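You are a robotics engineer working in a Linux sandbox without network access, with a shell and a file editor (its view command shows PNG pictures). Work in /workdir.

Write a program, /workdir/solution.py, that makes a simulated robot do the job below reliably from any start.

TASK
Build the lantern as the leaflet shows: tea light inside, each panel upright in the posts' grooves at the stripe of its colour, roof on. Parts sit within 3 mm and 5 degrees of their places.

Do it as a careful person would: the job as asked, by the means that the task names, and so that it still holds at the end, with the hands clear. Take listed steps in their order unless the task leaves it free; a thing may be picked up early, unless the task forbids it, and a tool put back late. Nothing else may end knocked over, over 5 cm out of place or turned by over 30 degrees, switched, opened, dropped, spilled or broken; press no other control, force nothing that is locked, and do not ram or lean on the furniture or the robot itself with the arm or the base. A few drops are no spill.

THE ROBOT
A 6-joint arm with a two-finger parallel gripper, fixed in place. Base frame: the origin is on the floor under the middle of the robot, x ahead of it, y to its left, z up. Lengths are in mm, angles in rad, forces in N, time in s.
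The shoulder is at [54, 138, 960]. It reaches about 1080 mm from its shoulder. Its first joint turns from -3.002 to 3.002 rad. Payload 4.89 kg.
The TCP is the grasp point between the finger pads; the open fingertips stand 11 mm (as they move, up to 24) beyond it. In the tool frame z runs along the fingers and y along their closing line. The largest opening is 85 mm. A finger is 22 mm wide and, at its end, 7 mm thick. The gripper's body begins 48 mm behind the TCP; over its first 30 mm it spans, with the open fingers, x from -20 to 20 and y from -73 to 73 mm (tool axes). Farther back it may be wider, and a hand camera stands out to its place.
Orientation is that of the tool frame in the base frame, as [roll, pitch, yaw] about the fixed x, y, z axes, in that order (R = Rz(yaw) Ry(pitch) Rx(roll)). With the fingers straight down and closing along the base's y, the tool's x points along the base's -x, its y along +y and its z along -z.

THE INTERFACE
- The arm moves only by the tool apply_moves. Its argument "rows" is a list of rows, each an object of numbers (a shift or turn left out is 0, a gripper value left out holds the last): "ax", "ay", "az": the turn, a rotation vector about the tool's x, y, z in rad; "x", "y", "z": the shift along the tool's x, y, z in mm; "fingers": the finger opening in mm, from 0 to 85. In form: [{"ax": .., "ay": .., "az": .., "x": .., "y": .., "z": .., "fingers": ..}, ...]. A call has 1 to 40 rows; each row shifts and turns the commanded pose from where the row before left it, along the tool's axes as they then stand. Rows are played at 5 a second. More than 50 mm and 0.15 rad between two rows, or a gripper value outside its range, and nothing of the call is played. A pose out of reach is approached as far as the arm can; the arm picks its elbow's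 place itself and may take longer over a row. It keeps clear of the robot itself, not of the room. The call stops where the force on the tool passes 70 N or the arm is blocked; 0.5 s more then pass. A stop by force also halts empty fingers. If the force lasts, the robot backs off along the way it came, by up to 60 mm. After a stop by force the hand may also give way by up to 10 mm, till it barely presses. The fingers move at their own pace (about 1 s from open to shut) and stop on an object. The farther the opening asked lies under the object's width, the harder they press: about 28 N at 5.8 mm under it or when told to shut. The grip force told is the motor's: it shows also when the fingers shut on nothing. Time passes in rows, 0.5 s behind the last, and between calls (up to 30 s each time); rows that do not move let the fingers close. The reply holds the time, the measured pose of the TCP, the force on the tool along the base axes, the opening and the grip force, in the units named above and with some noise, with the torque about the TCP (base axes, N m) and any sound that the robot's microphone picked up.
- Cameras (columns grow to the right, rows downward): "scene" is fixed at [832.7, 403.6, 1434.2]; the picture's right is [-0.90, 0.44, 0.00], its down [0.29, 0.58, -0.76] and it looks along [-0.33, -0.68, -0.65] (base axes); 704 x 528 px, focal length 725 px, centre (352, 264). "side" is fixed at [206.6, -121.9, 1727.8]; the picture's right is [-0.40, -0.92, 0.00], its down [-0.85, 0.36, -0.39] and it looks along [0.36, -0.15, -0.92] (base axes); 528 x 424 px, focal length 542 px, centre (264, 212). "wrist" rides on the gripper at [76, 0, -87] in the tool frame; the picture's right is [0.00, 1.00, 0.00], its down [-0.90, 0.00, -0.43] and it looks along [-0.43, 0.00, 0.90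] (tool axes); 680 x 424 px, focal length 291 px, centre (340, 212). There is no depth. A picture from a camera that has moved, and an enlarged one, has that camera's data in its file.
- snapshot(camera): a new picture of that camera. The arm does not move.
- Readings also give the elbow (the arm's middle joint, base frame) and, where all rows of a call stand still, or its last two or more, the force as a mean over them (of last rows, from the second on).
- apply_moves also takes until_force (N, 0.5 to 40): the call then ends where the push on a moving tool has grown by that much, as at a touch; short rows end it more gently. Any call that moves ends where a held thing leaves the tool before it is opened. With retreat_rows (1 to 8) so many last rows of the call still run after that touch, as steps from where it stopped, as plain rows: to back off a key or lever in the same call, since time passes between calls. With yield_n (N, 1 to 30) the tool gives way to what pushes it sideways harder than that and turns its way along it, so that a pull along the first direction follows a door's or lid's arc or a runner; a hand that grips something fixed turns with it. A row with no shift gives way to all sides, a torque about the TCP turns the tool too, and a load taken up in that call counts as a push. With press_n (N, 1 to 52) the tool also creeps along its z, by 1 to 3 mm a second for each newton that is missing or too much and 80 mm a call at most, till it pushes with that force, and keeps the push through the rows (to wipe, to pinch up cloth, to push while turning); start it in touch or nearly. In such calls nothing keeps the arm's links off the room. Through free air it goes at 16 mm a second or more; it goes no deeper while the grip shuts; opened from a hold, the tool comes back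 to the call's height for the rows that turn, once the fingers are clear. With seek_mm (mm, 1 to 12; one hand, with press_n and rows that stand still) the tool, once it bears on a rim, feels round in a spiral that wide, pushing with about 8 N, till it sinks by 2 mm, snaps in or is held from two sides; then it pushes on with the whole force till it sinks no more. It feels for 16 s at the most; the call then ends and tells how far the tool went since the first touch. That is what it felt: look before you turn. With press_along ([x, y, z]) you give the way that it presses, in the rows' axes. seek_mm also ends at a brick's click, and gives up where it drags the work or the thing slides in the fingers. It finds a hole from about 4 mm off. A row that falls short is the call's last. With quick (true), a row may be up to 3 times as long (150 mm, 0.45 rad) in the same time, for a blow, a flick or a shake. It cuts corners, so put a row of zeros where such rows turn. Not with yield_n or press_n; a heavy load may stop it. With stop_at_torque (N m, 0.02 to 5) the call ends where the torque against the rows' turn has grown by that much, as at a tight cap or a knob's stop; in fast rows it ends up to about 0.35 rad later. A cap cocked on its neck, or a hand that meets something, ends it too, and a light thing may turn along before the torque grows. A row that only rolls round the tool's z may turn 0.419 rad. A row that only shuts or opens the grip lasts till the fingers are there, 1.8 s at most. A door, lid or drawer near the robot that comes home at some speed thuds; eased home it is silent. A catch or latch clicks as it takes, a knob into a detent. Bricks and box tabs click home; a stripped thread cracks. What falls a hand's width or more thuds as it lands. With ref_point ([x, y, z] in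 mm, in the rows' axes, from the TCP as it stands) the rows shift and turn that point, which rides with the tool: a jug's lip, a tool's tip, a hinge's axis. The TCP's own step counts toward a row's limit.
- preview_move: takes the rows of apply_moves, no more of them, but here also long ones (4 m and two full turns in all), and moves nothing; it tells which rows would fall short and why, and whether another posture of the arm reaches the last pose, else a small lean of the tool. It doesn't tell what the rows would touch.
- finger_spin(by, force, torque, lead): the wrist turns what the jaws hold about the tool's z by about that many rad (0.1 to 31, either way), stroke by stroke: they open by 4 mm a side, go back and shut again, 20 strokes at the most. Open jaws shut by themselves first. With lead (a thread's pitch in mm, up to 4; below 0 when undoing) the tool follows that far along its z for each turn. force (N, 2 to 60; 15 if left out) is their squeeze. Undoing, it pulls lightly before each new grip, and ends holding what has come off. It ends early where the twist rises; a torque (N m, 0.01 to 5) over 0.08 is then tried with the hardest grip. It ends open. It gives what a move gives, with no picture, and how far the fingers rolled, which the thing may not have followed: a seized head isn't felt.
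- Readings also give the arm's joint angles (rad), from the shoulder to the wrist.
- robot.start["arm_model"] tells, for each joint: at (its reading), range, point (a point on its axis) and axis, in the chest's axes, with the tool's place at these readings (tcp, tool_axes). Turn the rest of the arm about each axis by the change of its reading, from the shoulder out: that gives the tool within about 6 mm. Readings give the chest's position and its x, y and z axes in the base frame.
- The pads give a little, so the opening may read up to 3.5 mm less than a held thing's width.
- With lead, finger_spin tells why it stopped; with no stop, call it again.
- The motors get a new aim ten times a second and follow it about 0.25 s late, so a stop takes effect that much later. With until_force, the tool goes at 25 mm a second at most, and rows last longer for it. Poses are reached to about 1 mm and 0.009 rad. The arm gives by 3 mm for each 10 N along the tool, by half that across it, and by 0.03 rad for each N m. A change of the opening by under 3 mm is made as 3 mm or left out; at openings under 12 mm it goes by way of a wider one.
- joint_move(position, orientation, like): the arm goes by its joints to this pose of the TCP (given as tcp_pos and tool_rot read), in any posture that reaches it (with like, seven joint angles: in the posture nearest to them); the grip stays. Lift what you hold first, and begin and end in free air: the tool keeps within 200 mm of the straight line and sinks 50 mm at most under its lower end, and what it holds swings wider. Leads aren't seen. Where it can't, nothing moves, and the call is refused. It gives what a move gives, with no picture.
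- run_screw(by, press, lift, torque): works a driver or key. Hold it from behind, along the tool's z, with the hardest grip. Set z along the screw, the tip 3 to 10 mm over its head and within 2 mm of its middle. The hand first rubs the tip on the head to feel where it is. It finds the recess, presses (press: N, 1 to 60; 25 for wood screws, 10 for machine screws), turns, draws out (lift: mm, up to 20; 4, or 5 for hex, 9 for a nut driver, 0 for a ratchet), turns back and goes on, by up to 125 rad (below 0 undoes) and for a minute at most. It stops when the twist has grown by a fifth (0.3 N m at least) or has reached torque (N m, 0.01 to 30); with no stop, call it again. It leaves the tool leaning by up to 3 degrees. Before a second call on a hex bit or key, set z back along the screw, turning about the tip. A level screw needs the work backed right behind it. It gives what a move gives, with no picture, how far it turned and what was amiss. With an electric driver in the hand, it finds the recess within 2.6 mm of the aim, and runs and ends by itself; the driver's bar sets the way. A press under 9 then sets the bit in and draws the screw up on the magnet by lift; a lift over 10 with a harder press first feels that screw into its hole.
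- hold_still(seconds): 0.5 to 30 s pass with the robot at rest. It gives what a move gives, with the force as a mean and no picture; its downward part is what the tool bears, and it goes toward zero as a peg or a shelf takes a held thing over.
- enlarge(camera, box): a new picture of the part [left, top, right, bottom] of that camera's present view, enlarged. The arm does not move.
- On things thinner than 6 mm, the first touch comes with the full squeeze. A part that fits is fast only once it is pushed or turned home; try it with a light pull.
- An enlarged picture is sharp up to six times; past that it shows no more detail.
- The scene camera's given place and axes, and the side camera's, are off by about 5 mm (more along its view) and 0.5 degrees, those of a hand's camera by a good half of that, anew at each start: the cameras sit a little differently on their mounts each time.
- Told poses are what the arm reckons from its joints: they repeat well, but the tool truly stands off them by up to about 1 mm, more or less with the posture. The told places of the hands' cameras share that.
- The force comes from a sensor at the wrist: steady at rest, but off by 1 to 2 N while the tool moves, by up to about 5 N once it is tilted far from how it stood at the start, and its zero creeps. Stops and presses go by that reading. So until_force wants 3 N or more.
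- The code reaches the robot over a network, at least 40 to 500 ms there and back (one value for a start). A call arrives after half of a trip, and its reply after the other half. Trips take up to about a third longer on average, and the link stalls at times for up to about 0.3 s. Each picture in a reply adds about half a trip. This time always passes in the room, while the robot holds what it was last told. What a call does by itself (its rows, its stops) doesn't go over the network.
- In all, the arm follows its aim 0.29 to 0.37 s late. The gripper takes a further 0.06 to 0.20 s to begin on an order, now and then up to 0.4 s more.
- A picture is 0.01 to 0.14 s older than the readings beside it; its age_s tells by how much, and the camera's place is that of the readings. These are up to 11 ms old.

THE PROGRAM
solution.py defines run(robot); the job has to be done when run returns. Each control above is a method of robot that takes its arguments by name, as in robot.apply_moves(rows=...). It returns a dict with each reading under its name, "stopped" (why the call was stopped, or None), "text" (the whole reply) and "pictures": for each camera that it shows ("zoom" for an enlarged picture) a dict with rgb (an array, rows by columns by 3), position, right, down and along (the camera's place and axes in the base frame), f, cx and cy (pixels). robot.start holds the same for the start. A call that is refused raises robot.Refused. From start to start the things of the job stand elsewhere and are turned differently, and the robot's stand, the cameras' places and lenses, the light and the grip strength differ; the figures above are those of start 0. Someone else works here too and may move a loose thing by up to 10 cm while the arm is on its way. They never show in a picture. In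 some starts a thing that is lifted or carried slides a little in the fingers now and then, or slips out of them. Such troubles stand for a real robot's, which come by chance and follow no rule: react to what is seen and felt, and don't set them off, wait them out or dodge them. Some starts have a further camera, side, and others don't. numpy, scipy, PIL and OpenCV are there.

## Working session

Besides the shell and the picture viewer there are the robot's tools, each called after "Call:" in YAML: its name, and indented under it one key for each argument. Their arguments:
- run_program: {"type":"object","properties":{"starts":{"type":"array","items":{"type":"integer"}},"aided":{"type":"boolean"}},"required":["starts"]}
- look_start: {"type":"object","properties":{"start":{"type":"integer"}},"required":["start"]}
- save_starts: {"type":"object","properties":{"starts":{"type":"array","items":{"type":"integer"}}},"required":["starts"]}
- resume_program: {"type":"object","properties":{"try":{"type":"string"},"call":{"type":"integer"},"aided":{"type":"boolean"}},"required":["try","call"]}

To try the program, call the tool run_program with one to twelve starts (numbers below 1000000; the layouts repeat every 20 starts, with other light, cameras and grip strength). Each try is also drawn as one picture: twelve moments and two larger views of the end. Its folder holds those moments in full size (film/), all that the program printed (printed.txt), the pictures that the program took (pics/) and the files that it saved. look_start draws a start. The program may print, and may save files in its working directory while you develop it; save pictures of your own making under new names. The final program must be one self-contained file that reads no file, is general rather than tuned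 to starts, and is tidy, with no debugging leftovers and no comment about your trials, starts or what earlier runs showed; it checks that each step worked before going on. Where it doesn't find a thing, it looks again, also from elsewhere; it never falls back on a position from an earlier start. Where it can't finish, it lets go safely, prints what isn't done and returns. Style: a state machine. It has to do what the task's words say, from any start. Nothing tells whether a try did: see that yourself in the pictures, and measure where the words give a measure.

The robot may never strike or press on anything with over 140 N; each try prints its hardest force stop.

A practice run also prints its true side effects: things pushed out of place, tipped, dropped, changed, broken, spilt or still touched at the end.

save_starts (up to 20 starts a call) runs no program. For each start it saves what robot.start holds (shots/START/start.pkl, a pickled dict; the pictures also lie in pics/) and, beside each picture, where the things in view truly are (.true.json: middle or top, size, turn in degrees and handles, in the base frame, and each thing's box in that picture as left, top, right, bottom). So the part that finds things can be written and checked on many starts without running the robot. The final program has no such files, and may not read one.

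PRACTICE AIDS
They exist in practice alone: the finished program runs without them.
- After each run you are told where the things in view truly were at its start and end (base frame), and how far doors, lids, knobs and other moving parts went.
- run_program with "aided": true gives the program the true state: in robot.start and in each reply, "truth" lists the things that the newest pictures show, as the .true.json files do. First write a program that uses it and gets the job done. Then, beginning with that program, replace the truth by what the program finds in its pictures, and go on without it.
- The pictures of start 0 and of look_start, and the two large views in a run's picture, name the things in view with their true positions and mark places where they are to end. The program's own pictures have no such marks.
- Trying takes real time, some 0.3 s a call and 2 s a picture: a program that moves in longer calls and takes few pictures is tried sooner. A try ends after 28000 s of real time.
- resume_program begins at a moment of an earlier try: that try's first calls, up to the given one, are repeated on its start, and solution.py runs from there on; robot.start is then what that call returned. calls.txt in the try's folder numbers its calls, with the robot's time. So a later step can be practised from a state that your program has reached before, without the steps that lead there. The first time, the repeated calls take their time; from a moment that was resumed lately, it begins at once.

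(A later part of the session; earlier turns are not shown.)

```bash
cd /workdir && ls && wc -l src/*.py && cat src/f_job.py
```

```text
bak
build.sh
dev
dump.py
dump.txt
dump2.py
exp.sh
pics
runs
shots
solution.py
src
start0
   91 src/a_geometry.py
  319 src/b_vision.py
   90 src/c_parts.py
  199 src/d_arm.py
  168 src/e_parts.py
  367 src/f_job.py
 1234 total
# ---------------------------------------------------------------- the job

GOOD_FIT, FAIR_FIT = 0.55, 0.42
SURVEY_HEIGHT, CARRY_HEIGHT, EMPTY_HEIGHT = 365, 280, 215       # of the tool, over the table
TRIES = 6                                                       # for each part
SLIDES = grid(0, 0, np.arange(-3, 30, 0.5), 0, 0, 0)


class Job:
    """A state machine: each state is a method that returns the next one."""

    def __init__(self, robot):
        self.robot, self.arm = robot, Arm(robot)
        self.posts, self.panels = [Post() for _ in POST_SLOTS], [Panel() for _ in PANEL_SLOTS]
        for part, slot in zip(self.posts + self.panels, POST_SLOTS + PANEL_SLOTS):
            part.slot = slot
        self.parts = [TeaLight(), *self.posts, *self.panels, Roof()]
        self.lantern, self.holder = Lantern(self.parts), Holder(self.parts)
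        self.table = self.part = self.seat = None
        self.gripped = self.held = None     # the part's pose in the tool frame: as taken, and as last seen
        self.troubles = 0

    def run(self):
        state = self.find_base
        while state:
            try:
                state = state()
            except (Trouble, self.robot.Refused) as trouble:
                print(f"{state.__name__}: {trouble}")
                self.troubles += 1
                state = self.recover if self.troubles <= TRIES else self.give_up if state != self.give_up else None

    # -- finding things

    def solids(self, *without):
        things = [thing for thing in (self.lantern, self.holder) if thing.pose is not None and thing not in without]
        return [solid for thing in things for solid in carried(thing.pose, thing.shape.solids)]

    def viewpoints(self, point, height):
        """Poses that overlook the table round a point."""
        home = upright(point[0], point[1], height, self.arm.homeward(point))
        for shift in [(70, 0), (-60, 170), (-60, -170), (170, 170), (170, -170), (-130, 0)]:
            spot = place(home, (*shift, 0))
            yield self.arm.within_reach(downward(*spot, self.arm.homeward(spot)), height - point[2])

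    def spot(self, shot, shape, near):
        """The pose of a thing on the table that shows in this picture, checked in an enlarged one, or None."""
        for score, guess in search(shot, shape.pattern, self.table, near, 480, shape.yaws, 3 if shape is TEA_LIGHT else 4):
            if score > 0.45:
                close = self.arm.look(place(guess, shape.edges[:, 0]), 30)
                quality, pose = measure(close, shape, guess, 24 if len(shape.yaws) > 10 else 12)
                if quality > GOOD_FIT:
                    return pose
        return None

    def find(self, thing):
        """Looks for a thing from one viewpoint after the other, beginning where it was."""
        near = origin(self.lantern.pose if thing.pose is None else thing.pose)
        height = self.table + SURVEY_HEIGHT + 50 * (self.held is not None)
        for viewpoint in self.viewpoints((*near[:2], self.table), height):
            self.arm.travel(viewpoint, self.table + CARRY_HEIGHT)
            pose = self.spot(self.arm.look(), thing.shape, near)
            if pose is not None:
                thing.pose = pose
                return
        raise Trouble(f"the {thing.name} is not to be seen")

    def follow(self, thing, shot, slack, covers=()):
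        """Measures the lantern or the holder anew; tells whether it still stands about where it did."""
        guess = upright(*thing.pose[:2, 3], self.table, yaw_of(thing.pose))
        quality, pose = measure(shot, thing.shape, guess, slack, covers, lean=0.005 * (thing is self.lantern))
        if quality > FAIR_FIT:
            thing.pose = pose
        return quality > FAIR_FIT

    # -- planning

    def plan(self, part):
        """The easiest (pose, grip, seat) for a part that the arm reaches with room for the hand."""
        arm = self.arm
        others = [other for other in self.parts if other.slot is not None and other is not part]
        solids = self.solids(self.holder) + [solid for other in others
                                             for solid in carried(self.holder.pose @ other.slot, other.shape.solids)]
        takes = [(part.pose @ turn, grip) for turn in part.alike for grip in part.grips]
        takes = [(pose, grip, min(clearance(pose @ grip, part.opening, solids), 20)) for pose, grip in takes]

        def effort(option):
            (pose, grip, room), seat = option
            taking, giving = pose @ grip, self.lantern.pose @ seat @ grip
            return abs(arm.roll(taking)) + 0.4 * abs(arm.roll(giving)) + 12 * (np.pi - lean_of(grip)) - 0.3 * room

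        for (pose, grip, _), seat in sorted(product(takes, part.seats(self.lantern)), key=effort):
            taking, giving = pose @ grip, self.lantern.pose @ seat @ grip
            if arm.reaches(taking, lifted(taking, 45), giving, lifted(giving, part.depth + 40)):
                return pose, grip, seat
        raise Trouble(f"the {part.name} is out of reach")

    @property
    def target(self):
        """Where the present part belongs in the room."""
        return self.lantern.pose @ self.seat

    def holding(self, pose):
        """The tool pose that puts the held part at this pose."""
        return pose @ inverse(self.held)

    def over_seat(self, height):
        return self.holding(lifted(self.target, self.part.depth + height))

    def raised(self, tool, level):
        """The tool pose lifted till the held part's foot is at this level over the table."""
        foot = (tool @ self.held)[2, 3]
        return self.arm.within_reach(lifted(tool, self.table + level - foot), tool[2, 3] - foot)

    def crosses_holder(self, goal):
        way = np.linspace(origin(self.arm.aim), origin(goal), 20)
        return np.linalg.norm((way - origin(self.holder.pose))[:, :2], axis=1).min() < 230

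    # -- watching the held part

    def grips_part(self):
        return max(self.part.width - 3.5, 1) < self.arm.width < self.part.width + 1.5

    def measure_held(self, guess, slips, play):
        """Measures how the part sits in the fingers, where it may have slid and swung between the pads."""
        arm, part = self.arm, self.part
        poses = [arm.pose @ self.held, arm.pose @ self.gripped, lifted(arm.pose @ self.gripped, -20)]
        shot = arm.look(np.vstack([place(pose, part.shape.edges[:, 0]) for pose in poses]), 10)
        pivot = downward(*place(shot.tool, (0, 0, 8)), yaw_of(shot.tool))
        quality, pose = part.measure_held(shot, shot.tool @ guess, pivot, slips, play)
        if quality < 0.4 or not self.grips_part():
            raise Trouble(f"the {part.name} does not sit in the fingers as it did")
        return inverse(shot.tool) @ pose

    def lantern_below(self):
        shot = self.arm.look(place(self.lantern.pose, self.lantern.shape.edges[:, 0]), 10)
        return self.follow(self.lantern, shot, 6, carried(shot.tool @ self.held, self.part.shape.solids))

    # -- states

    def find_base(self):
        """Finds the base, and with it the table's height, first in the scene camera's picture."""
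        start = origin(self.arm.aim)
        levels = self.arm.root[2] - np.arange(80, 381, 30)
        scene = Shot(self.robot.snapshot(camera="scene")["pictures"]["scene"])
        found = [search(scene, BASE.pattern, level, self.arm.root + (480, 0, 0), 640, BASE.yaws, 4, 1)[0] for level in levels]
        top = max(score for score, _ in found)
        near = np.mean([origin(pose) for score, pose in found if score > top - 0.05], axis=0)
        height = max(start[2], near[2] + SURVEY_HEIGHT)
        for viewpoint in self.viewpoints(near, height):
            self.arm.travel(viewpoint, height)
            shot = self.arm.look()
            self.arm.wood = shot.wood_chroma()
            found = [search(shot, BASE.pattern, level, near, 400, BASE.yaws, 3, 1)[0] for level in levels]
            found = sorted(found, key=lambda item: -item[0])[:3]
            if found[0][0] > 0.6:
                close = self.arm.look(place(found[0][1], BASE.edges[:, 0]), 30)
                quality, pose = best_of(measure(close, BASE, guess, 10, rise=30) for _, guess in found)
                if quality > GOOD_FIT:
                    self.lantern.pose, self.table = pose, pose[2, 3]
                    return self.calibrate
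        raise Trouble("the base is not to be seen")

    def calibrate(self):
        """Finds how the hand camera sits from views of the base at several angles."""
        arm, base = self.arm, self.lantern.pose
        deck, shots = place(base, (0, 0, DECK)), []
        for yaw, roll, pitch in [(-1.75, 0, 0), (0, 0.38, 0), (0, 0, -0.42), (0, 0, 0), (0, -0.38, 0), (1.75, 0, 0)]:
            view = downward(*deck, arm.homeward(deck) + yaw) @ frame(turn=(roll, pitch, 0)) @ frame((15, 0, -150))
            arm.travel(view, self.table)
            shots.append(arm.look(place(base, BASE.edges[:, 0]), 25))
            base = measure(shots[-1], BASE, base, 16, rise=3)[1] if len(shots) == 1 else base
        mount = arm.mount
        for reaches in [(8, 6, 4, 3, 2), (1.5, 1, 0.7, 0.5, 0.5)]:
            for shot in shots:
                shot.eye = shot.told @ mount
            views = [(shot, shot.sees(place(base, BASE.edges[:, 0]))) for shot in shots]

            def model(x):
                return moved(base @ frame(x[:3], x[3:6]), BASE.edges), [s.eye @ frame(x[6:9], x[9:]) for s in shots]

            x, quality = adjust(views, model, [10, 10, 10, 0, 0, 0.03, 3, 3, 3, 0.006, 0.006, 0.006], reaches)
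            base, mount = base @ frame(x[:3], x[3:6]), mount @ frame(x[6:9], x[9:])
        colours, share = matched_colours(shots[3], [place(base @ side, STRIPE) for side in SIDES])
        if quality < 0.88 or share < 0.5:
            raise Trouble("the base does not look as it should")
        arm.mount, self.lantern.pose, self.table = mount, base, base[2, 3]
        self.lantern.sides = dict(zip(colours, SIDES))
        return self.survey

    def survey(self):
        """Finds the holder and which colour each panel in it has."""
        self.find(self.holder)
        middle = origin(self.holder.pose)
        view = downward(*middle[:2], self.table + CARRY_HEIGHT, self.arm.homeward(middle)) @ frame((30, 0, 0))
        self.arm.travel(self.arm.within_reach(view, CARRY_HEIGHT - PANEL_HEIGHT), self.table + CARRY_HEIGHT)
        shot = self.arm.look(place(self.holder.pose, self.holder.shape.edges[:, 0]), 15)
        there = self.follow(self.holder, shot, 12)
        faces = grid(np.arange(-36, 37, 6), (-1.5, 1.5), (103, 107))
        colours, share = matched_colours(shot, [place(self.holder.pose @ panel.slot, faces) for panel in self.panels],
                                         self.solids())
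        if not there or share < 0.3:
            raise Trouble("the holder does not look as it should")
        for panel, colour in zip(self.panels, colours):
            panel.colour = colour
        return self.choose

    def choose(self):
        """Takes up the next part in the leaflet's order, the farthest post first."""
        def order(part):
            if isinstance(part, Post):
                return 1, -length(origin(self.holder.pose @ part.slot) - self.arm.root)
            if isinstance(part, Panel):
                return 2, COLOURS.index(part.colour)
            return 0 if isinstance(part, TeaLight) else 3, 0

        self.part, self.troubles = min((part for part in self.parts if part.seat is None), key=order, default=None), 0
        return self.approach if self.part else self.finish

    def approach(self):
        """Goes over the part and measures it from close by."""
        arm, part = self.arm, self.part
        if part.slot is not None:
            part.pose = self.holder.pose @ part.slot
        elif part.pose is None:
            self.find(part)
        pose, grip, _ = self.plan(part)
        arm.travel(arm.within_reach(lifted(pose @ grip, part.view), part.view), self.table + EMPTY_HEIGHT, part.opening)
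        if part.slot is not None:
            if not self.follow(self.holder, arm.look(), 8):
                self.find(self.holder)
                raise Trouble("the holder is not where it was")
            part.pose = self.holder.pose @ part.slot
        quality, pose = part.measure(arm, part.pose, self.solids(self.holder))
        if quality < GOOD_FIT:
            self.find(part)
            raise Trouble(f"the {part.name} is not where it was")
        part.pose = pose
        return self.grasp

    def grasp(self):
        """Takes the part and lifts it free."""
        arm, part = self.arm, self.part
        part.pose, grip, self.seat = self.plan(part)
        tool = part.pose @ grip
        if gap(arm.aim, tool)[1] > 0.1:
            arm.travel(arm.within_reach(lifted(tool, part.view), part.view), self.table + EMPTY_HEIGHT)
        arm.move(part.pose @ frame((0, 0, 43)) @ grip)
        if not arm.feel(tool, force=8):
            raise Trouble("the fingers met something")
        arm.grip(0)
        if not self.grips_part():
            raise Trouble(f"the fingers missed the {part.name}")
        part.knocked = False
        miss = inverse(arm.pose) @ tool
        self.gripped = self.held = frame(origin(miss) * (1, 0, 1), turn_of(miss) * (0, 1, 0)) @ inverse(grip)
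        if not arm.feel(part.pose @ frame((0, 0, 24)) @ grip, force=15):
            raise Trouble(f"the {part.name} does not come free")
        return self.carry

    def carry(self):
        """Takes the part over its seat, clear of everything that stands on the way."""
        arm, part = self.arm, self.part
        over = self.over_seat(0) @ frame((-part.stand_off, 0, 0))
        level = 110 if isinstance(part, TeaLight) and not self.crosses_holder(over) else EAVES + 35
        arm.move(self.raised(arm.aim, level), self.raised(over, level))
        part.slot = None
        return self.lower

    def lower(self):
        """Measures the part in the fingers and brings it down to a little over its seat."""
        self.held = self.measure_held(self.gripped, self.part.slips, self.part.play)
        if isinstance(self.part, Post):
            self.held = self.arm.align(self.held, self.gripped)
        if not self.lantern_below():
            self.find(self.lantern)
            raise Trouble("the lantern is not where it was")
        self.arm.move(self.over_seat(32))
        if not self.arm.feel(self.over_seat(14), force=6):
            raise Trouble(f"the {self.part.name} met something")
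        return self.enter

    def enter(self):
        """Measures once more from close by and leads the part to the mouth of its seat, or into it."""
        arm, part = self.arm, self.part
        self.held = self.measure_held(self.held, SLIDES, (0, 0, 20, 0, 0, 0))
        if not self.lantern_below():
            raise Trouble("the lantern does not show as it should")
        first, *further = map(self.holding, part.way_in(self.target))
        if not arm.feel(first, force=6):
            raise Trouble(f"the {part.name} met something")
        arm.trim(place(self.held, part.entry_point))
        if further and not arm.feel(*further, force=4, pace=3):
            raise Trouble(f"the {part.name} does not enter")
        return self.thread if isinstance(part, Panel) else self.insert

    def thread(self):
        """Makes sure that both edges of a panel run in their grooves."""
        arm, part = self.arm, self.part
        part.knocked = False
        if gap(self.measure_held(self.held, part.slips, part.play), self.held)[1] > 0.06:
            raise Trouble(f"the {part.name} caught on a post")
        if not arm.feel(*map(self.holding, part.sway(self.target)), force=4, pace=2.5):
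            raise Trouble(f"the {part.name} met something")
        free = arm.push
        if not arm.feel(self.holding(lifted(self.target, 25)), force=4, pace=4) or arm.push > free + 1.5:
            raise Trouble(f"the {part.name} binds between the posts")
        return self.insert

    def insert(self):
        """Feels the part down into its seat."""
        arm, part = self.arm, self.part
        end = lifted(self.target, part.let_go)
        arm.feel(self.holding(lifted(end, -0.5)), force=6, pace=4)
        if (arm.pose @ self.held)[2, 3] > end[2, 3] + 2.5:
            raise Trouble(f"the {part.name} does not go in")
        return self.release

    def release(self):
        """Lets go, draws back and looks whether the part sits in its place."""
        arm, part = self.arm, self.part
        arm.grip(part.opening)
        self.held = None
        above = arm.within_reach(lifted(arm.aim, part.view), part.view)
        arm.move(above, *[above @ frame((0, 45, 0))] * isinstance(part, Panel))
        quality, part.pose = part.measure(arm, self.target, self.solids(), rise=3)
        x, y, z = origin(inverse(self.target) @ part.pose)
        if quality < FAIR_FIT or np.hypot(x, y) > 3 or z > 2.5:
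            raise Trouble(f"the {part.name} does not sit in its place")
        part.seat = self.seat
        return self.choose

    def recover(self):
        """Draws back after a trouble and takes the step up again."""
        arm, part = self.arm, self.part
        arm.aim = arm.pose
        if part is None:
            return self.survey if self.lantern.sides else self.find_base
        if self.held is not None and self.grips_part():
            part.knocked = True
            return self.withdraw
        if self.held is not None:
            arm.look()
            self.robot.snapshot(camera="scene")
            return self.give_up
        arm.grip(max(part.opening, arm.width))
        return self.approach

    def withdraw(self):
        """Draws the held part gently out of its seat, so that nothing is lifted with it."""
        rise = self.over_seat(10)[2, 3] - self.arm.aim[2, 3]
        if rise > 0 and not self.arm.feel(lifted(self.arm.aim, rise), force=3, pace=3):
            raise Trouble(f"the {self.part.name} sticks")
        return self.carry

    def give_up(self):
        self.arm.move(self.arm.within_reach(lifted(self.arm.aim, 100), 100))
        self.arm.look()
        print("Not done:", ", ".join(part.name for part in self.parts if part.seat is None))

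    def finish(self):
        self.arm.move(self.arm.within_reach(lifted(self.arm.aim, 60), 150))
        print("The lantern is built.")


def run(robot):
    Job(robot).run()
```

```bash
cd /workdir && cat src/e_parts.py
```

```text
# ---------------------------------------------------------------- the parts

FINE = (1.2, 0.8, 0.5, 0.4)     # mm within which a close fit looks for edges, round by round


class Part:
    """A loose part. Grips are tool poses in its frame, seats its poses in the base's frame."""
    slot = None                 # its pose in the holder, while it stands there
    pose = None                 # its pose in the room, as last seen
    seat = None                 # its pose in the lantern, once it is there
    colour = None
    knocked = False             # whether it has met something since it was taken
    alike = [np.eye(4)]         # the turns that leave it the same
    stand_off = 0               # how far it is held aside so that the lantern shows
    let_go = 0                  # how far over its seat the fingers open
    entry_point = (0, 0, 0)     # the point that enters its seat first

    def measure(self, arm, guess, solids, rise=0):
        """The (quality, pose) of the part where it stands near the guess."""
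        shot = arm.look(place(guess, self.shape.edges[:, 0]), 15)
        return measure(shot, self.shape, guess, 10, solids, rise)

    def measure_held(self, shot, guess, pivot, slips, play):
        """The (quality, pose) of the part in the fingers, after one of these slips about the pivot."""
        return best_of(fit([shot], self.shape, guess, play, (2, 1.5, *FINE), pivot=pivot, start=start)
                       for start in sweep(shot, self.shape, guess, slips, 1.5, pivot=pivot, count=3))

    def way_in(self, seat):
        """The poses that lead from just over the seat's mouth into it."""
        return [lifted(seat, self.depth + 4)]


class TeaLight(Part):
    name, shape, width, opening, depth, view = "tea light", TEA_LIGHT, 38, 58, DECK - RECESS_FLOOR, 55
    alike = [upright(yaw=yaw) for yaw in np.arange(12) * np.pi / 6]
    grips = [downward(z=28, tilt=tilt) for tilt in (0, -0.25)]
    slips = grid((-1.5, 0, 1.5), (-1, 0, 1), np.arange(-6, 16, 1.5), 0, np.linspace(-0.3, 0.3, 7), 0)
    play = (1, 1, 20, 0.004, 0.02, 0)
    let_go = 3

    def seats(self, lantern):
        return [lifted(turn, RECESS_FLOOR) for turn in self.alike]


class Post(Part):
    name, shape, width, opening, depth, view = "post", POST, 18, 32, DECK - SOCKET_FLOOR, 58
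    grips = [downward(z=POST_HEIGHT - 15, yaw=k * QUARTER, tilt=tilt) for k in range(4) for tilt in (0, 0.15, 0.3)]
    slips = grid((-1.5, 0, 1.5), (-0.8, 0, 0.8), np.arange(-12, 37, 1.5), 0, np.linspace(-0.24, 0.24, 41), 0)
    play = (1, 1, 20, 0.004, 0.1, 0.01)

    def seats(self, lantern):
        return lantern.free([side @ upright(-SOCKET, -SOCKET, SOCKET_FLOOR) for side in SIDES])

    def measure(self, arm, guess, solids, rise=0):
        """Measures the post's head and which way its grooves face."""
        shot = arm.look(place(guess, grid((-9, 9), (-9, 9), (100, POST_HEIGHT))), 8)
        leans = np.linspace(-0.03, 0.03, 9)
        spread = (0.3, 0.3, rise, 0.01, 0.01, 0.02)
        start = sweep(shot, PLAIN_POST, guess, grid(0, 0, np.arange(-1, 4 * rise + 0.1) if rise else 0, leans, leans, 0), 1)[0]
        pose = fit([shot], PLAIN_POST, guess, spread, (1.5, *FINE), start=start)[1]
        grooves = [self.groove_contrast(shot, pose @ side) for side in SIDES]
        side = SIDES[np.argmax(np.add(grooves, np.roll(grooves, -1)))]
        return fit([shot], POST, guess @ side, spread, FINE, start=pose @ side)

    @staticmethod
    def groove_contrast(shot, pose):
        """How much the middle of the +x face, or else of its top edge, differs from both flanks."""
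        if place(inverse(pose), origin(shot.eye))[0] > 30:
            xs, zs, flank = 9, np.arange(104, 122, 2), 3.8
        else:
            xs, zs, flank = (5, 5.7, 6.4, 7), POST_HEIGHT, 4.8
        left, middle, right = (shot.tone(place(pose, grid(xs, (y - 0.6, y, y + 0.6), zs))) for y in (-flank, 0, flank))
        return min(length(middle - other) for other in (left, right, (left + right) / 2))


class Panel(Part):
    shape, width, opening, depth, view = PANEL, 3, 20, EAVES - DECK, 70
    alike = SIDES[::2]
    grips = [downward(z=PANEL_HEIGHT - 13)]
    slips = grid(np.arange(-4, 4.1, 0.5), 0, np.arange(-12, 36, 0.5), 0, np.linspace(-0.3, 0.3, 121), 0)
    play = (3, 1, 20, 0.004, 0.1, 0.01)
    entry_point = (PANEL_HALF, 0, 0)

    @property
    def name(self):
        return f"{self.colour} panel"

    def seats(self, lantern):
        return [lantern.sides[self.colour] @ upright(SOCKET, 0, DECK, yaw) for yaw in (QUARTER, -QUARTER)]

    def measure(self, arm, guess, solids, rise=0):
        shot = arm.look(place(guess, grid((-PANEL_HALF, PANEL_HALF), 0, (100, PANEL_HEIGHT))), 8)
        if rise:
            offsets, spread = grid(0, 0, np.arange(-2, 12), 0, 0, 0), (0.3, 0.3, rise, 0.002, 0.003, 0.003)
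        else:
            offsets = grid(np.arange(-3, 3.1), 0, 0, np.linspace(-0.08, 0.08, 25), 0, (-0.015, 0, 0.015))
            spread = (1.5, 0.5, 0, 0.04, 0.003, 0.02)
        return fit([shot], PANEL, guess, spread, FINE, solids, start=sweep(shot, PANEL, guess, offsets, 1, solids)[0])

    def measure_held(self, shot, guess, pivot, slips, play):
        guess = fit([shot], PANEL, guess, np.multiply(play, (0, 1, 0, 1, 0, 0.5)), (1.5, 1, 0.7), pivot=pivot)[1]
        shifts, turns = slips[:, :3], slips[:, 3:]
        corners = np.array([(PANEL_HALF, 0, 0), (PANEL_HALF, 0, PANEL_HEIGHT), (-PANEL_HALF, 0, PANEL_HEIGHT)])
        swings = (shifts[:, 0] / 2.5) ** 2 + np.minimum(40 * abs(turns[:, 1]), 2)
        costs = swings * (1 if self.knocked else 3) + 0.01 * abs(shifts[:, 2])
        start = trace_strip(shot, self.colour, corners, pivot @ frame(shifts, turns) @ inverse(pivot) @ guess, costs)
        return fit([shot], PANEL, guess, play, FINE, pivot=pivot, start=start)

    def way_in(self, seat):
        """One corner goes first and leans its post aside, which makes room for the other."""
        steps = [(-2, 4, 0.1), (-2, -4, 0.1), (1.7, -4, 0.1), (1.7, -7, 0), (0, -12, 0)]
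        return [seat @ frame((PANEL_HALF + shift, 0, self.depth + height), (0, tilt, 0)) @ frame((-PANEL_HALF, 0, 0))
                for shift, height, tilt in steps]

    def sway(self, seat):
        """Going down from side to side lets an edge that rides on a groove's lip drop into the groove."""
        return [seat @ frame((0, aside, self.depth - down)) for aside, down in [(2, 20), (-2, 36), (0, 44)]]


class Roof(Part):
    name, shape, width, opening, depth, view = "roof", ROOF, 24, 46, 8, 85
    alike, stand_off = SIDES, 70
    grips = [downward(z=55, yaw=yaw, tilt=tilt) for yaw in (0, QUARTER / 2) for tilt in (0, 0.2, 0.4)]
    slips = grid(0, 0, np.arange(-4, 23, 2), 0, np.linspace(-0.2, 0.2, 11), np.linspace(-0.3, 0.3, 31))
    play = (2, 1, 20, 0.01, 0.1, 0.2)

    def seats(self, lantern):
        return [side @ upright(z=EAVES - self.depth) for side in SIDES]


class Lantern:
    """The base with the parts that are fitted so far."""
    name = "lantern"

    def __init__(self, parts):
        self.parts, self.pose, self.sides = parts, None, {}

    @property
    def shape(self):
        white, *stripes = BASE.pattern
        stripes = [((colour,), *stripe[1:]) for colour, stripe in zip(self.sides, stripes)]
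        base = BASE._replace(pattern=[white, *stripes], yaws=HOLDER.yaws)
        return combined(base, [(part.seat, part.shape) for part in self.parts if part.seat is not None])

    def free(self, seats):
        taken = [part.seat for part in self.parts if part.seat is not None]
        return [seat for seat in seats if all(gap(seat, other)[0] > 5 for other in taken)]


class Holder:
    """The holder with the parts that still stand in it."""
    name = "holder"

    def __init__(self, parts):
        self.parts, self.pose = parts, None

    @property
    def shape(self):
        return combined(HOLDER, [(part.slot, part.shape) for part in self.parts if part.slot is not None])


def matched_colours(shot, patches, solids=()):
    """One colour for each patch of points, all different, and the weakest match's share."""
    shares = np.nan_to_num([[shot.share(colour, patch, solids) for colour in COLOURS] for patch in patches])
    rows, columns = linear_sum_assignment(-shares)
    return [COLOURS[column] for column in columns], shares[rows, columns].min()
```

```bash
cd /workdir && cat src/d_arm.py
```

```text
# ---------------------------------------------------------------- the arm

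LOW_MARGINS = np.array([0.1, 0.1, 0, 0.35, 0.1, 0.1, 0.25])     # kept from the joints' limits
HIGH_MARGINS = np.array([0.1, 0.1, 0, 0.02, 0.1, 0.1, 0.25])


class Trouble(Exception):
    """A step did not work out."""


def downward(x=0, y=0, z=0, yaw=0, tilt=0):
    """The tool pointing down with its camera towards yaw, tilted away from the camera's side."""
    return upright(x, y, z, yaw) @ frame(turn=(np.pi, 0, 0)) @ frame(turn=(0, -tilt, 0))


def wrapped(angle):
    return (angle + np.pi) % (2 * np.pi) - np.pi


class Arm:
    """Moves the tool through poses and takes pictures with the hand camera."""

    def __init__(self, robot):
        start = robot.start
        self.robot, self.reading = robot, start
        self.joints = {key: np.array(value, float) for key, value in start["arm_model"].items()}
        self.chest = from_axes(start["chest position"], start["chest axes"])
        self.rest = self.chest @ from_axes(self.joints["tcp"], self.joints["tool_axes"])
        self.root = place(self.chest, self.joints["point"][0])
        self.aim = from_axes(start["tcp_pos"], self.rest[:3, :3].T)
        self.camera = Shot(start["pictures"]["wrist"])
        self.lens = inverse(self.aim) @ self.camera.told
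        self.mount = np.eye(4)      # how the camera truly sits, from its told pose
        self.offset = np.eye(4)     # where the last picture puts the tool, from its told pose
        self.wood = None

    @property
    def pose(self):
        turn = Rotation.from_euler("xyz", self.reading["tool_rot"]).as_rotvec()
        return frame(self.reading["tcp_pos"], turn) @ self.offset

    @property
    def width(self):
        return self.reading["grip_width"]

    @property
    def push(self):
        """How hard the tool is pushed upwards."""
        return self.reading["force"][2]

    def homeward(self, point):
        """The yaw that points from here to the robot."""
        return np.arctan2(self.root[1] - point[1], self.root[0] - point[0])

    def roll(self, pose):
        """About how far the wrist is rolled from its middle at this pose."""
        return wrapped(self.homeward(origin(pose)) - yaw_of(pose) - 0.25)

    def posture(self, pose):
        """The joint angles for this pose, or None if the arm cannot take it at ease."""
        at, (low, high) = self.joints["at"], self.joints["range"].T
        angles = at.copy()
        angles[0] += wrapped(self.homeward(origin(pose)) - self.homeward(origin(self.rest)))
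        angles[-1] = self.roll(pose)
        for _ in range(25):
            link, pivots, axes = self.chest, [], []
            for point, axis, turn in zip(self.joints["point"], self.joints["axis"], angles - at):
                pivots.append(place(link, point))
                axes.append(link[:3, :3] @ axis)
                link = link @ frame(point, axis * turn) @ frame(-point)
            tool = link @ inverse(self.chest) @ self.rest
            error = np.r_[origin(pose) - origin(tool), 300 * turn_of(pose @ inverse(tool))]
            if length(error) < 0.5:
                angles[-1] = wrapped(angles[-1])
                at_ease = (angles >= low + LOW_MARGINS) & (angles <= high - HIGH_MARGINS)
                return angles if at_ease.all() else None
            slopes = np.c_[np.cross(axes, origin(tool) - np.array(pivots)), 300 * np.array(axes)]
            step = slopes @ np.linalg.solve(slopes.T @ slopes + 100 * np.eye(6), error)
            angles += step / max(1, abs(step).max() / 0.4)
        return None

    def reaches(self, *poses):
        return all(self.posture(pose) is not None for pose in poses)

    def within_reach(self, pose, below):
        """The pose, leant to or from the robot as far as needed, about the point this far below it."""
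        pivot = upright(*origin(lifted(pose, -below)), self.homeward(origin(pose)))
        for lean in sorted(np.arange(-10, 16) * 0.04, key=abs):
            leant = pivot @ frame(turn=(0, lean, 0)) @ inverse(pivot) @ pose
            if self.reaches(leant):
                return leant
        raise Trouble("a place is out of reach")

    def rows_to(self, goal, pace):
        """Rows along a straight line, turning the way round that the wrist allows."""
        start = self.aim
        swing = wrapped(self.homeward(origin(goal)) - self.homeward(origin(start))) + self.roll(start) - self.roll(goal)
        tilt = turn_of(inverse(upright(yaw=swing) @ start) @ goal)
        way = origin(goal) - origin(start)
        count = int(max(length(way) / pace, (abs(swing) + length(tilt)) / min(0.14, pace / 100))) + 1
        rows = []
        for share in np.arange(1, count + 1) / count:
            pose = upright(yaw=swing * share) @ start @ frame(turn=tilt * share)
            pose[:3, 3] = origin(start) + way * share
            step = inverse(self.aim) @ pose
            shift, turn = origin(step).round(1), turn_of(step).round(3)
            self.aim = self.aim @ frame(shift, turn)
            rows.append(dict(zip(("x", "y", "z", "ax", "ay", "az"), np.r_[shift, turn].tolist())))
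        return rows

    def play(self, rows, **options):
        """Plays rows and keeps the commanded pose in step; tells whether all were played."""
        for first in range(0, len(rows), 40):
            self.reading = self.robot.apply_moves(rows=rows[first:first + 40], **options)
            if self.reading["stopped"]:
                self.aim = self.pose
                return False
        distance, angle = gap(self.aim, self.pose)
        trust = 0.1 if distance < 1.5 and angle < 0.012 else 1.0 if distance > 6 or angle > 0.05 else 0.3
        drift = inverse(self.aim) @ self.pose
        self.aim = self.aim @ frame(trust * origin(drift), trust * turn_of(drift))
        return True

    def move(self, *goals, pace=45, opening=None):
        """Goes through free air, with a short rest at each goal."""
        rows = [row for goal in goals for row in self.rows_to(goal, pace) + [{"x": 0.0}]]
        if opening is not None:
            rows[0]["fingers"] = opening
        if not self.play(rows) or gap(self.pose, goals[-1])[0] > 6:
            raise Trouble(f"the arm did not get there ({self.reading['stopped']})")

    def feel(self, *goals, force, pace=5):
        """Goes slowly through the goals; tells whether it met nothing on the way."""
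        return self.play([row for goal in goals for row in self.rows_to(goal, pace)], until_force=force)

    def trim(self, point):
        """Makes the next move take out the error that this point of the tool now has."""
        self.aim = frame(place(self.pose, point) - place(self.aim, point)) @ self.aim

    def travel(self, goal, height, opening=None):
        """Goes to the goal by way of this height."""
        if gap(self.aim, goal)[0] < 1 and gap(self.aim, goal)[1] < 0.01 and opening is None:
            return
        corners = [self.within_reach(lifted(pose, height - pose[2, 3]), 0)
                   for pose in (self.aim, goal) if pose[2, 3] < height - 1]
        self.move(*corners, goal, opening=opening)

    def grip(self, opening):
        self.play([{"fingers": opening}, {"x": 0.0}])

    def look(self, points=None, margin=0):
        """A picture of the hand camera, enlarged to these points and margin mm round them."""
        if points is None:
            picture = self.robot.snapshot(camera="wrist")["pictures"]["wrist"]
        else:
            self.camera.eye = self.pose @ self.lens @ self.mount
            pixels, size = self.camera.project(points), self.camera.size
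            pads = margin * self.camera.scale(points)[:, None]
            low, high = (pixels - pads).min(0).clip(0, size), (pixels + pads).max(0).clip(0, size)
            span = size * np.clip(((high - low) / size).max(), 1 / 6, 1)
            corner = ((low + high - span) / 2).clip(0, size - span)
            box = np.r_[corner, corner + span].round().astype(int).tolist()
            picture = self.robot.enlarge(camera="wrist", box=box)["pictures"]["zoom"]
        shot = Shot(picture, self.mount, self.wood)
        shot.tool = shot.told @ inverse(self.lens)
        shot.covers = carried(shot.tool, self.hand())
        change = inverse(self.pose) @ shot.tool
        self.offset, self.aim = self.offset @ change, self.aim @ change
        return shot

    def align(self, seen, gripped):
        """Corrects the camera's mount by a held part, which lies centred and square between the pads.

        Returns the part's pose in the tool frame as the corrected camera sees it.
        """
        error = seen @ inverse(gripped)
        correction = frame(origin(error) * (0, -0.6, 0), turn_of(error) * (-0.6, 0, -0.6))
        self.mount = inverse(self.lens) @ correction @ self.lens @ self.mount
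        return correction @ seen

    def hand(self):
        """The gripper as boxes in the tool frame."""
        half = self.width / 2
        return [block(14, 42, -130, -50)] + [solid for side in (-1, 1) for solid in (
            block(12.5, 8, -20, 25, y=side * (half + 8)), block(20, 26, -90, -18, y=side * (half + 27)))]


def clearance(tool, opening, solids):
    """How far the hand stays from these boxes."""
    half = opening / 2
    balls = np.array([(0, 0, -105, 40), (82, 0, -97, 24), (-45, 0, -100, 22), (0, 0, -165, 48),
                      *[(x, side * y, z, radius) for side in (-1, 1) for x, y, z, radius in [
                          (-5, half + 4, 18, 6), (5, half + 4, 18, 6), (0, half + 4, 0, 12),
                          (0, half + 22, -28, 11), (0, half / 2 + 40, -50, 12), (0, half / 4 + 52, -70, 13)]]])
    centres = place(tool, balls[:, :3])
    return min((np.min(np.linalg.norm((abs(place(inverse(pose), centres)) - size).clip(0), axis=1) - balls[:, 3])
                for pose, size in solids), default=np.inf)
```

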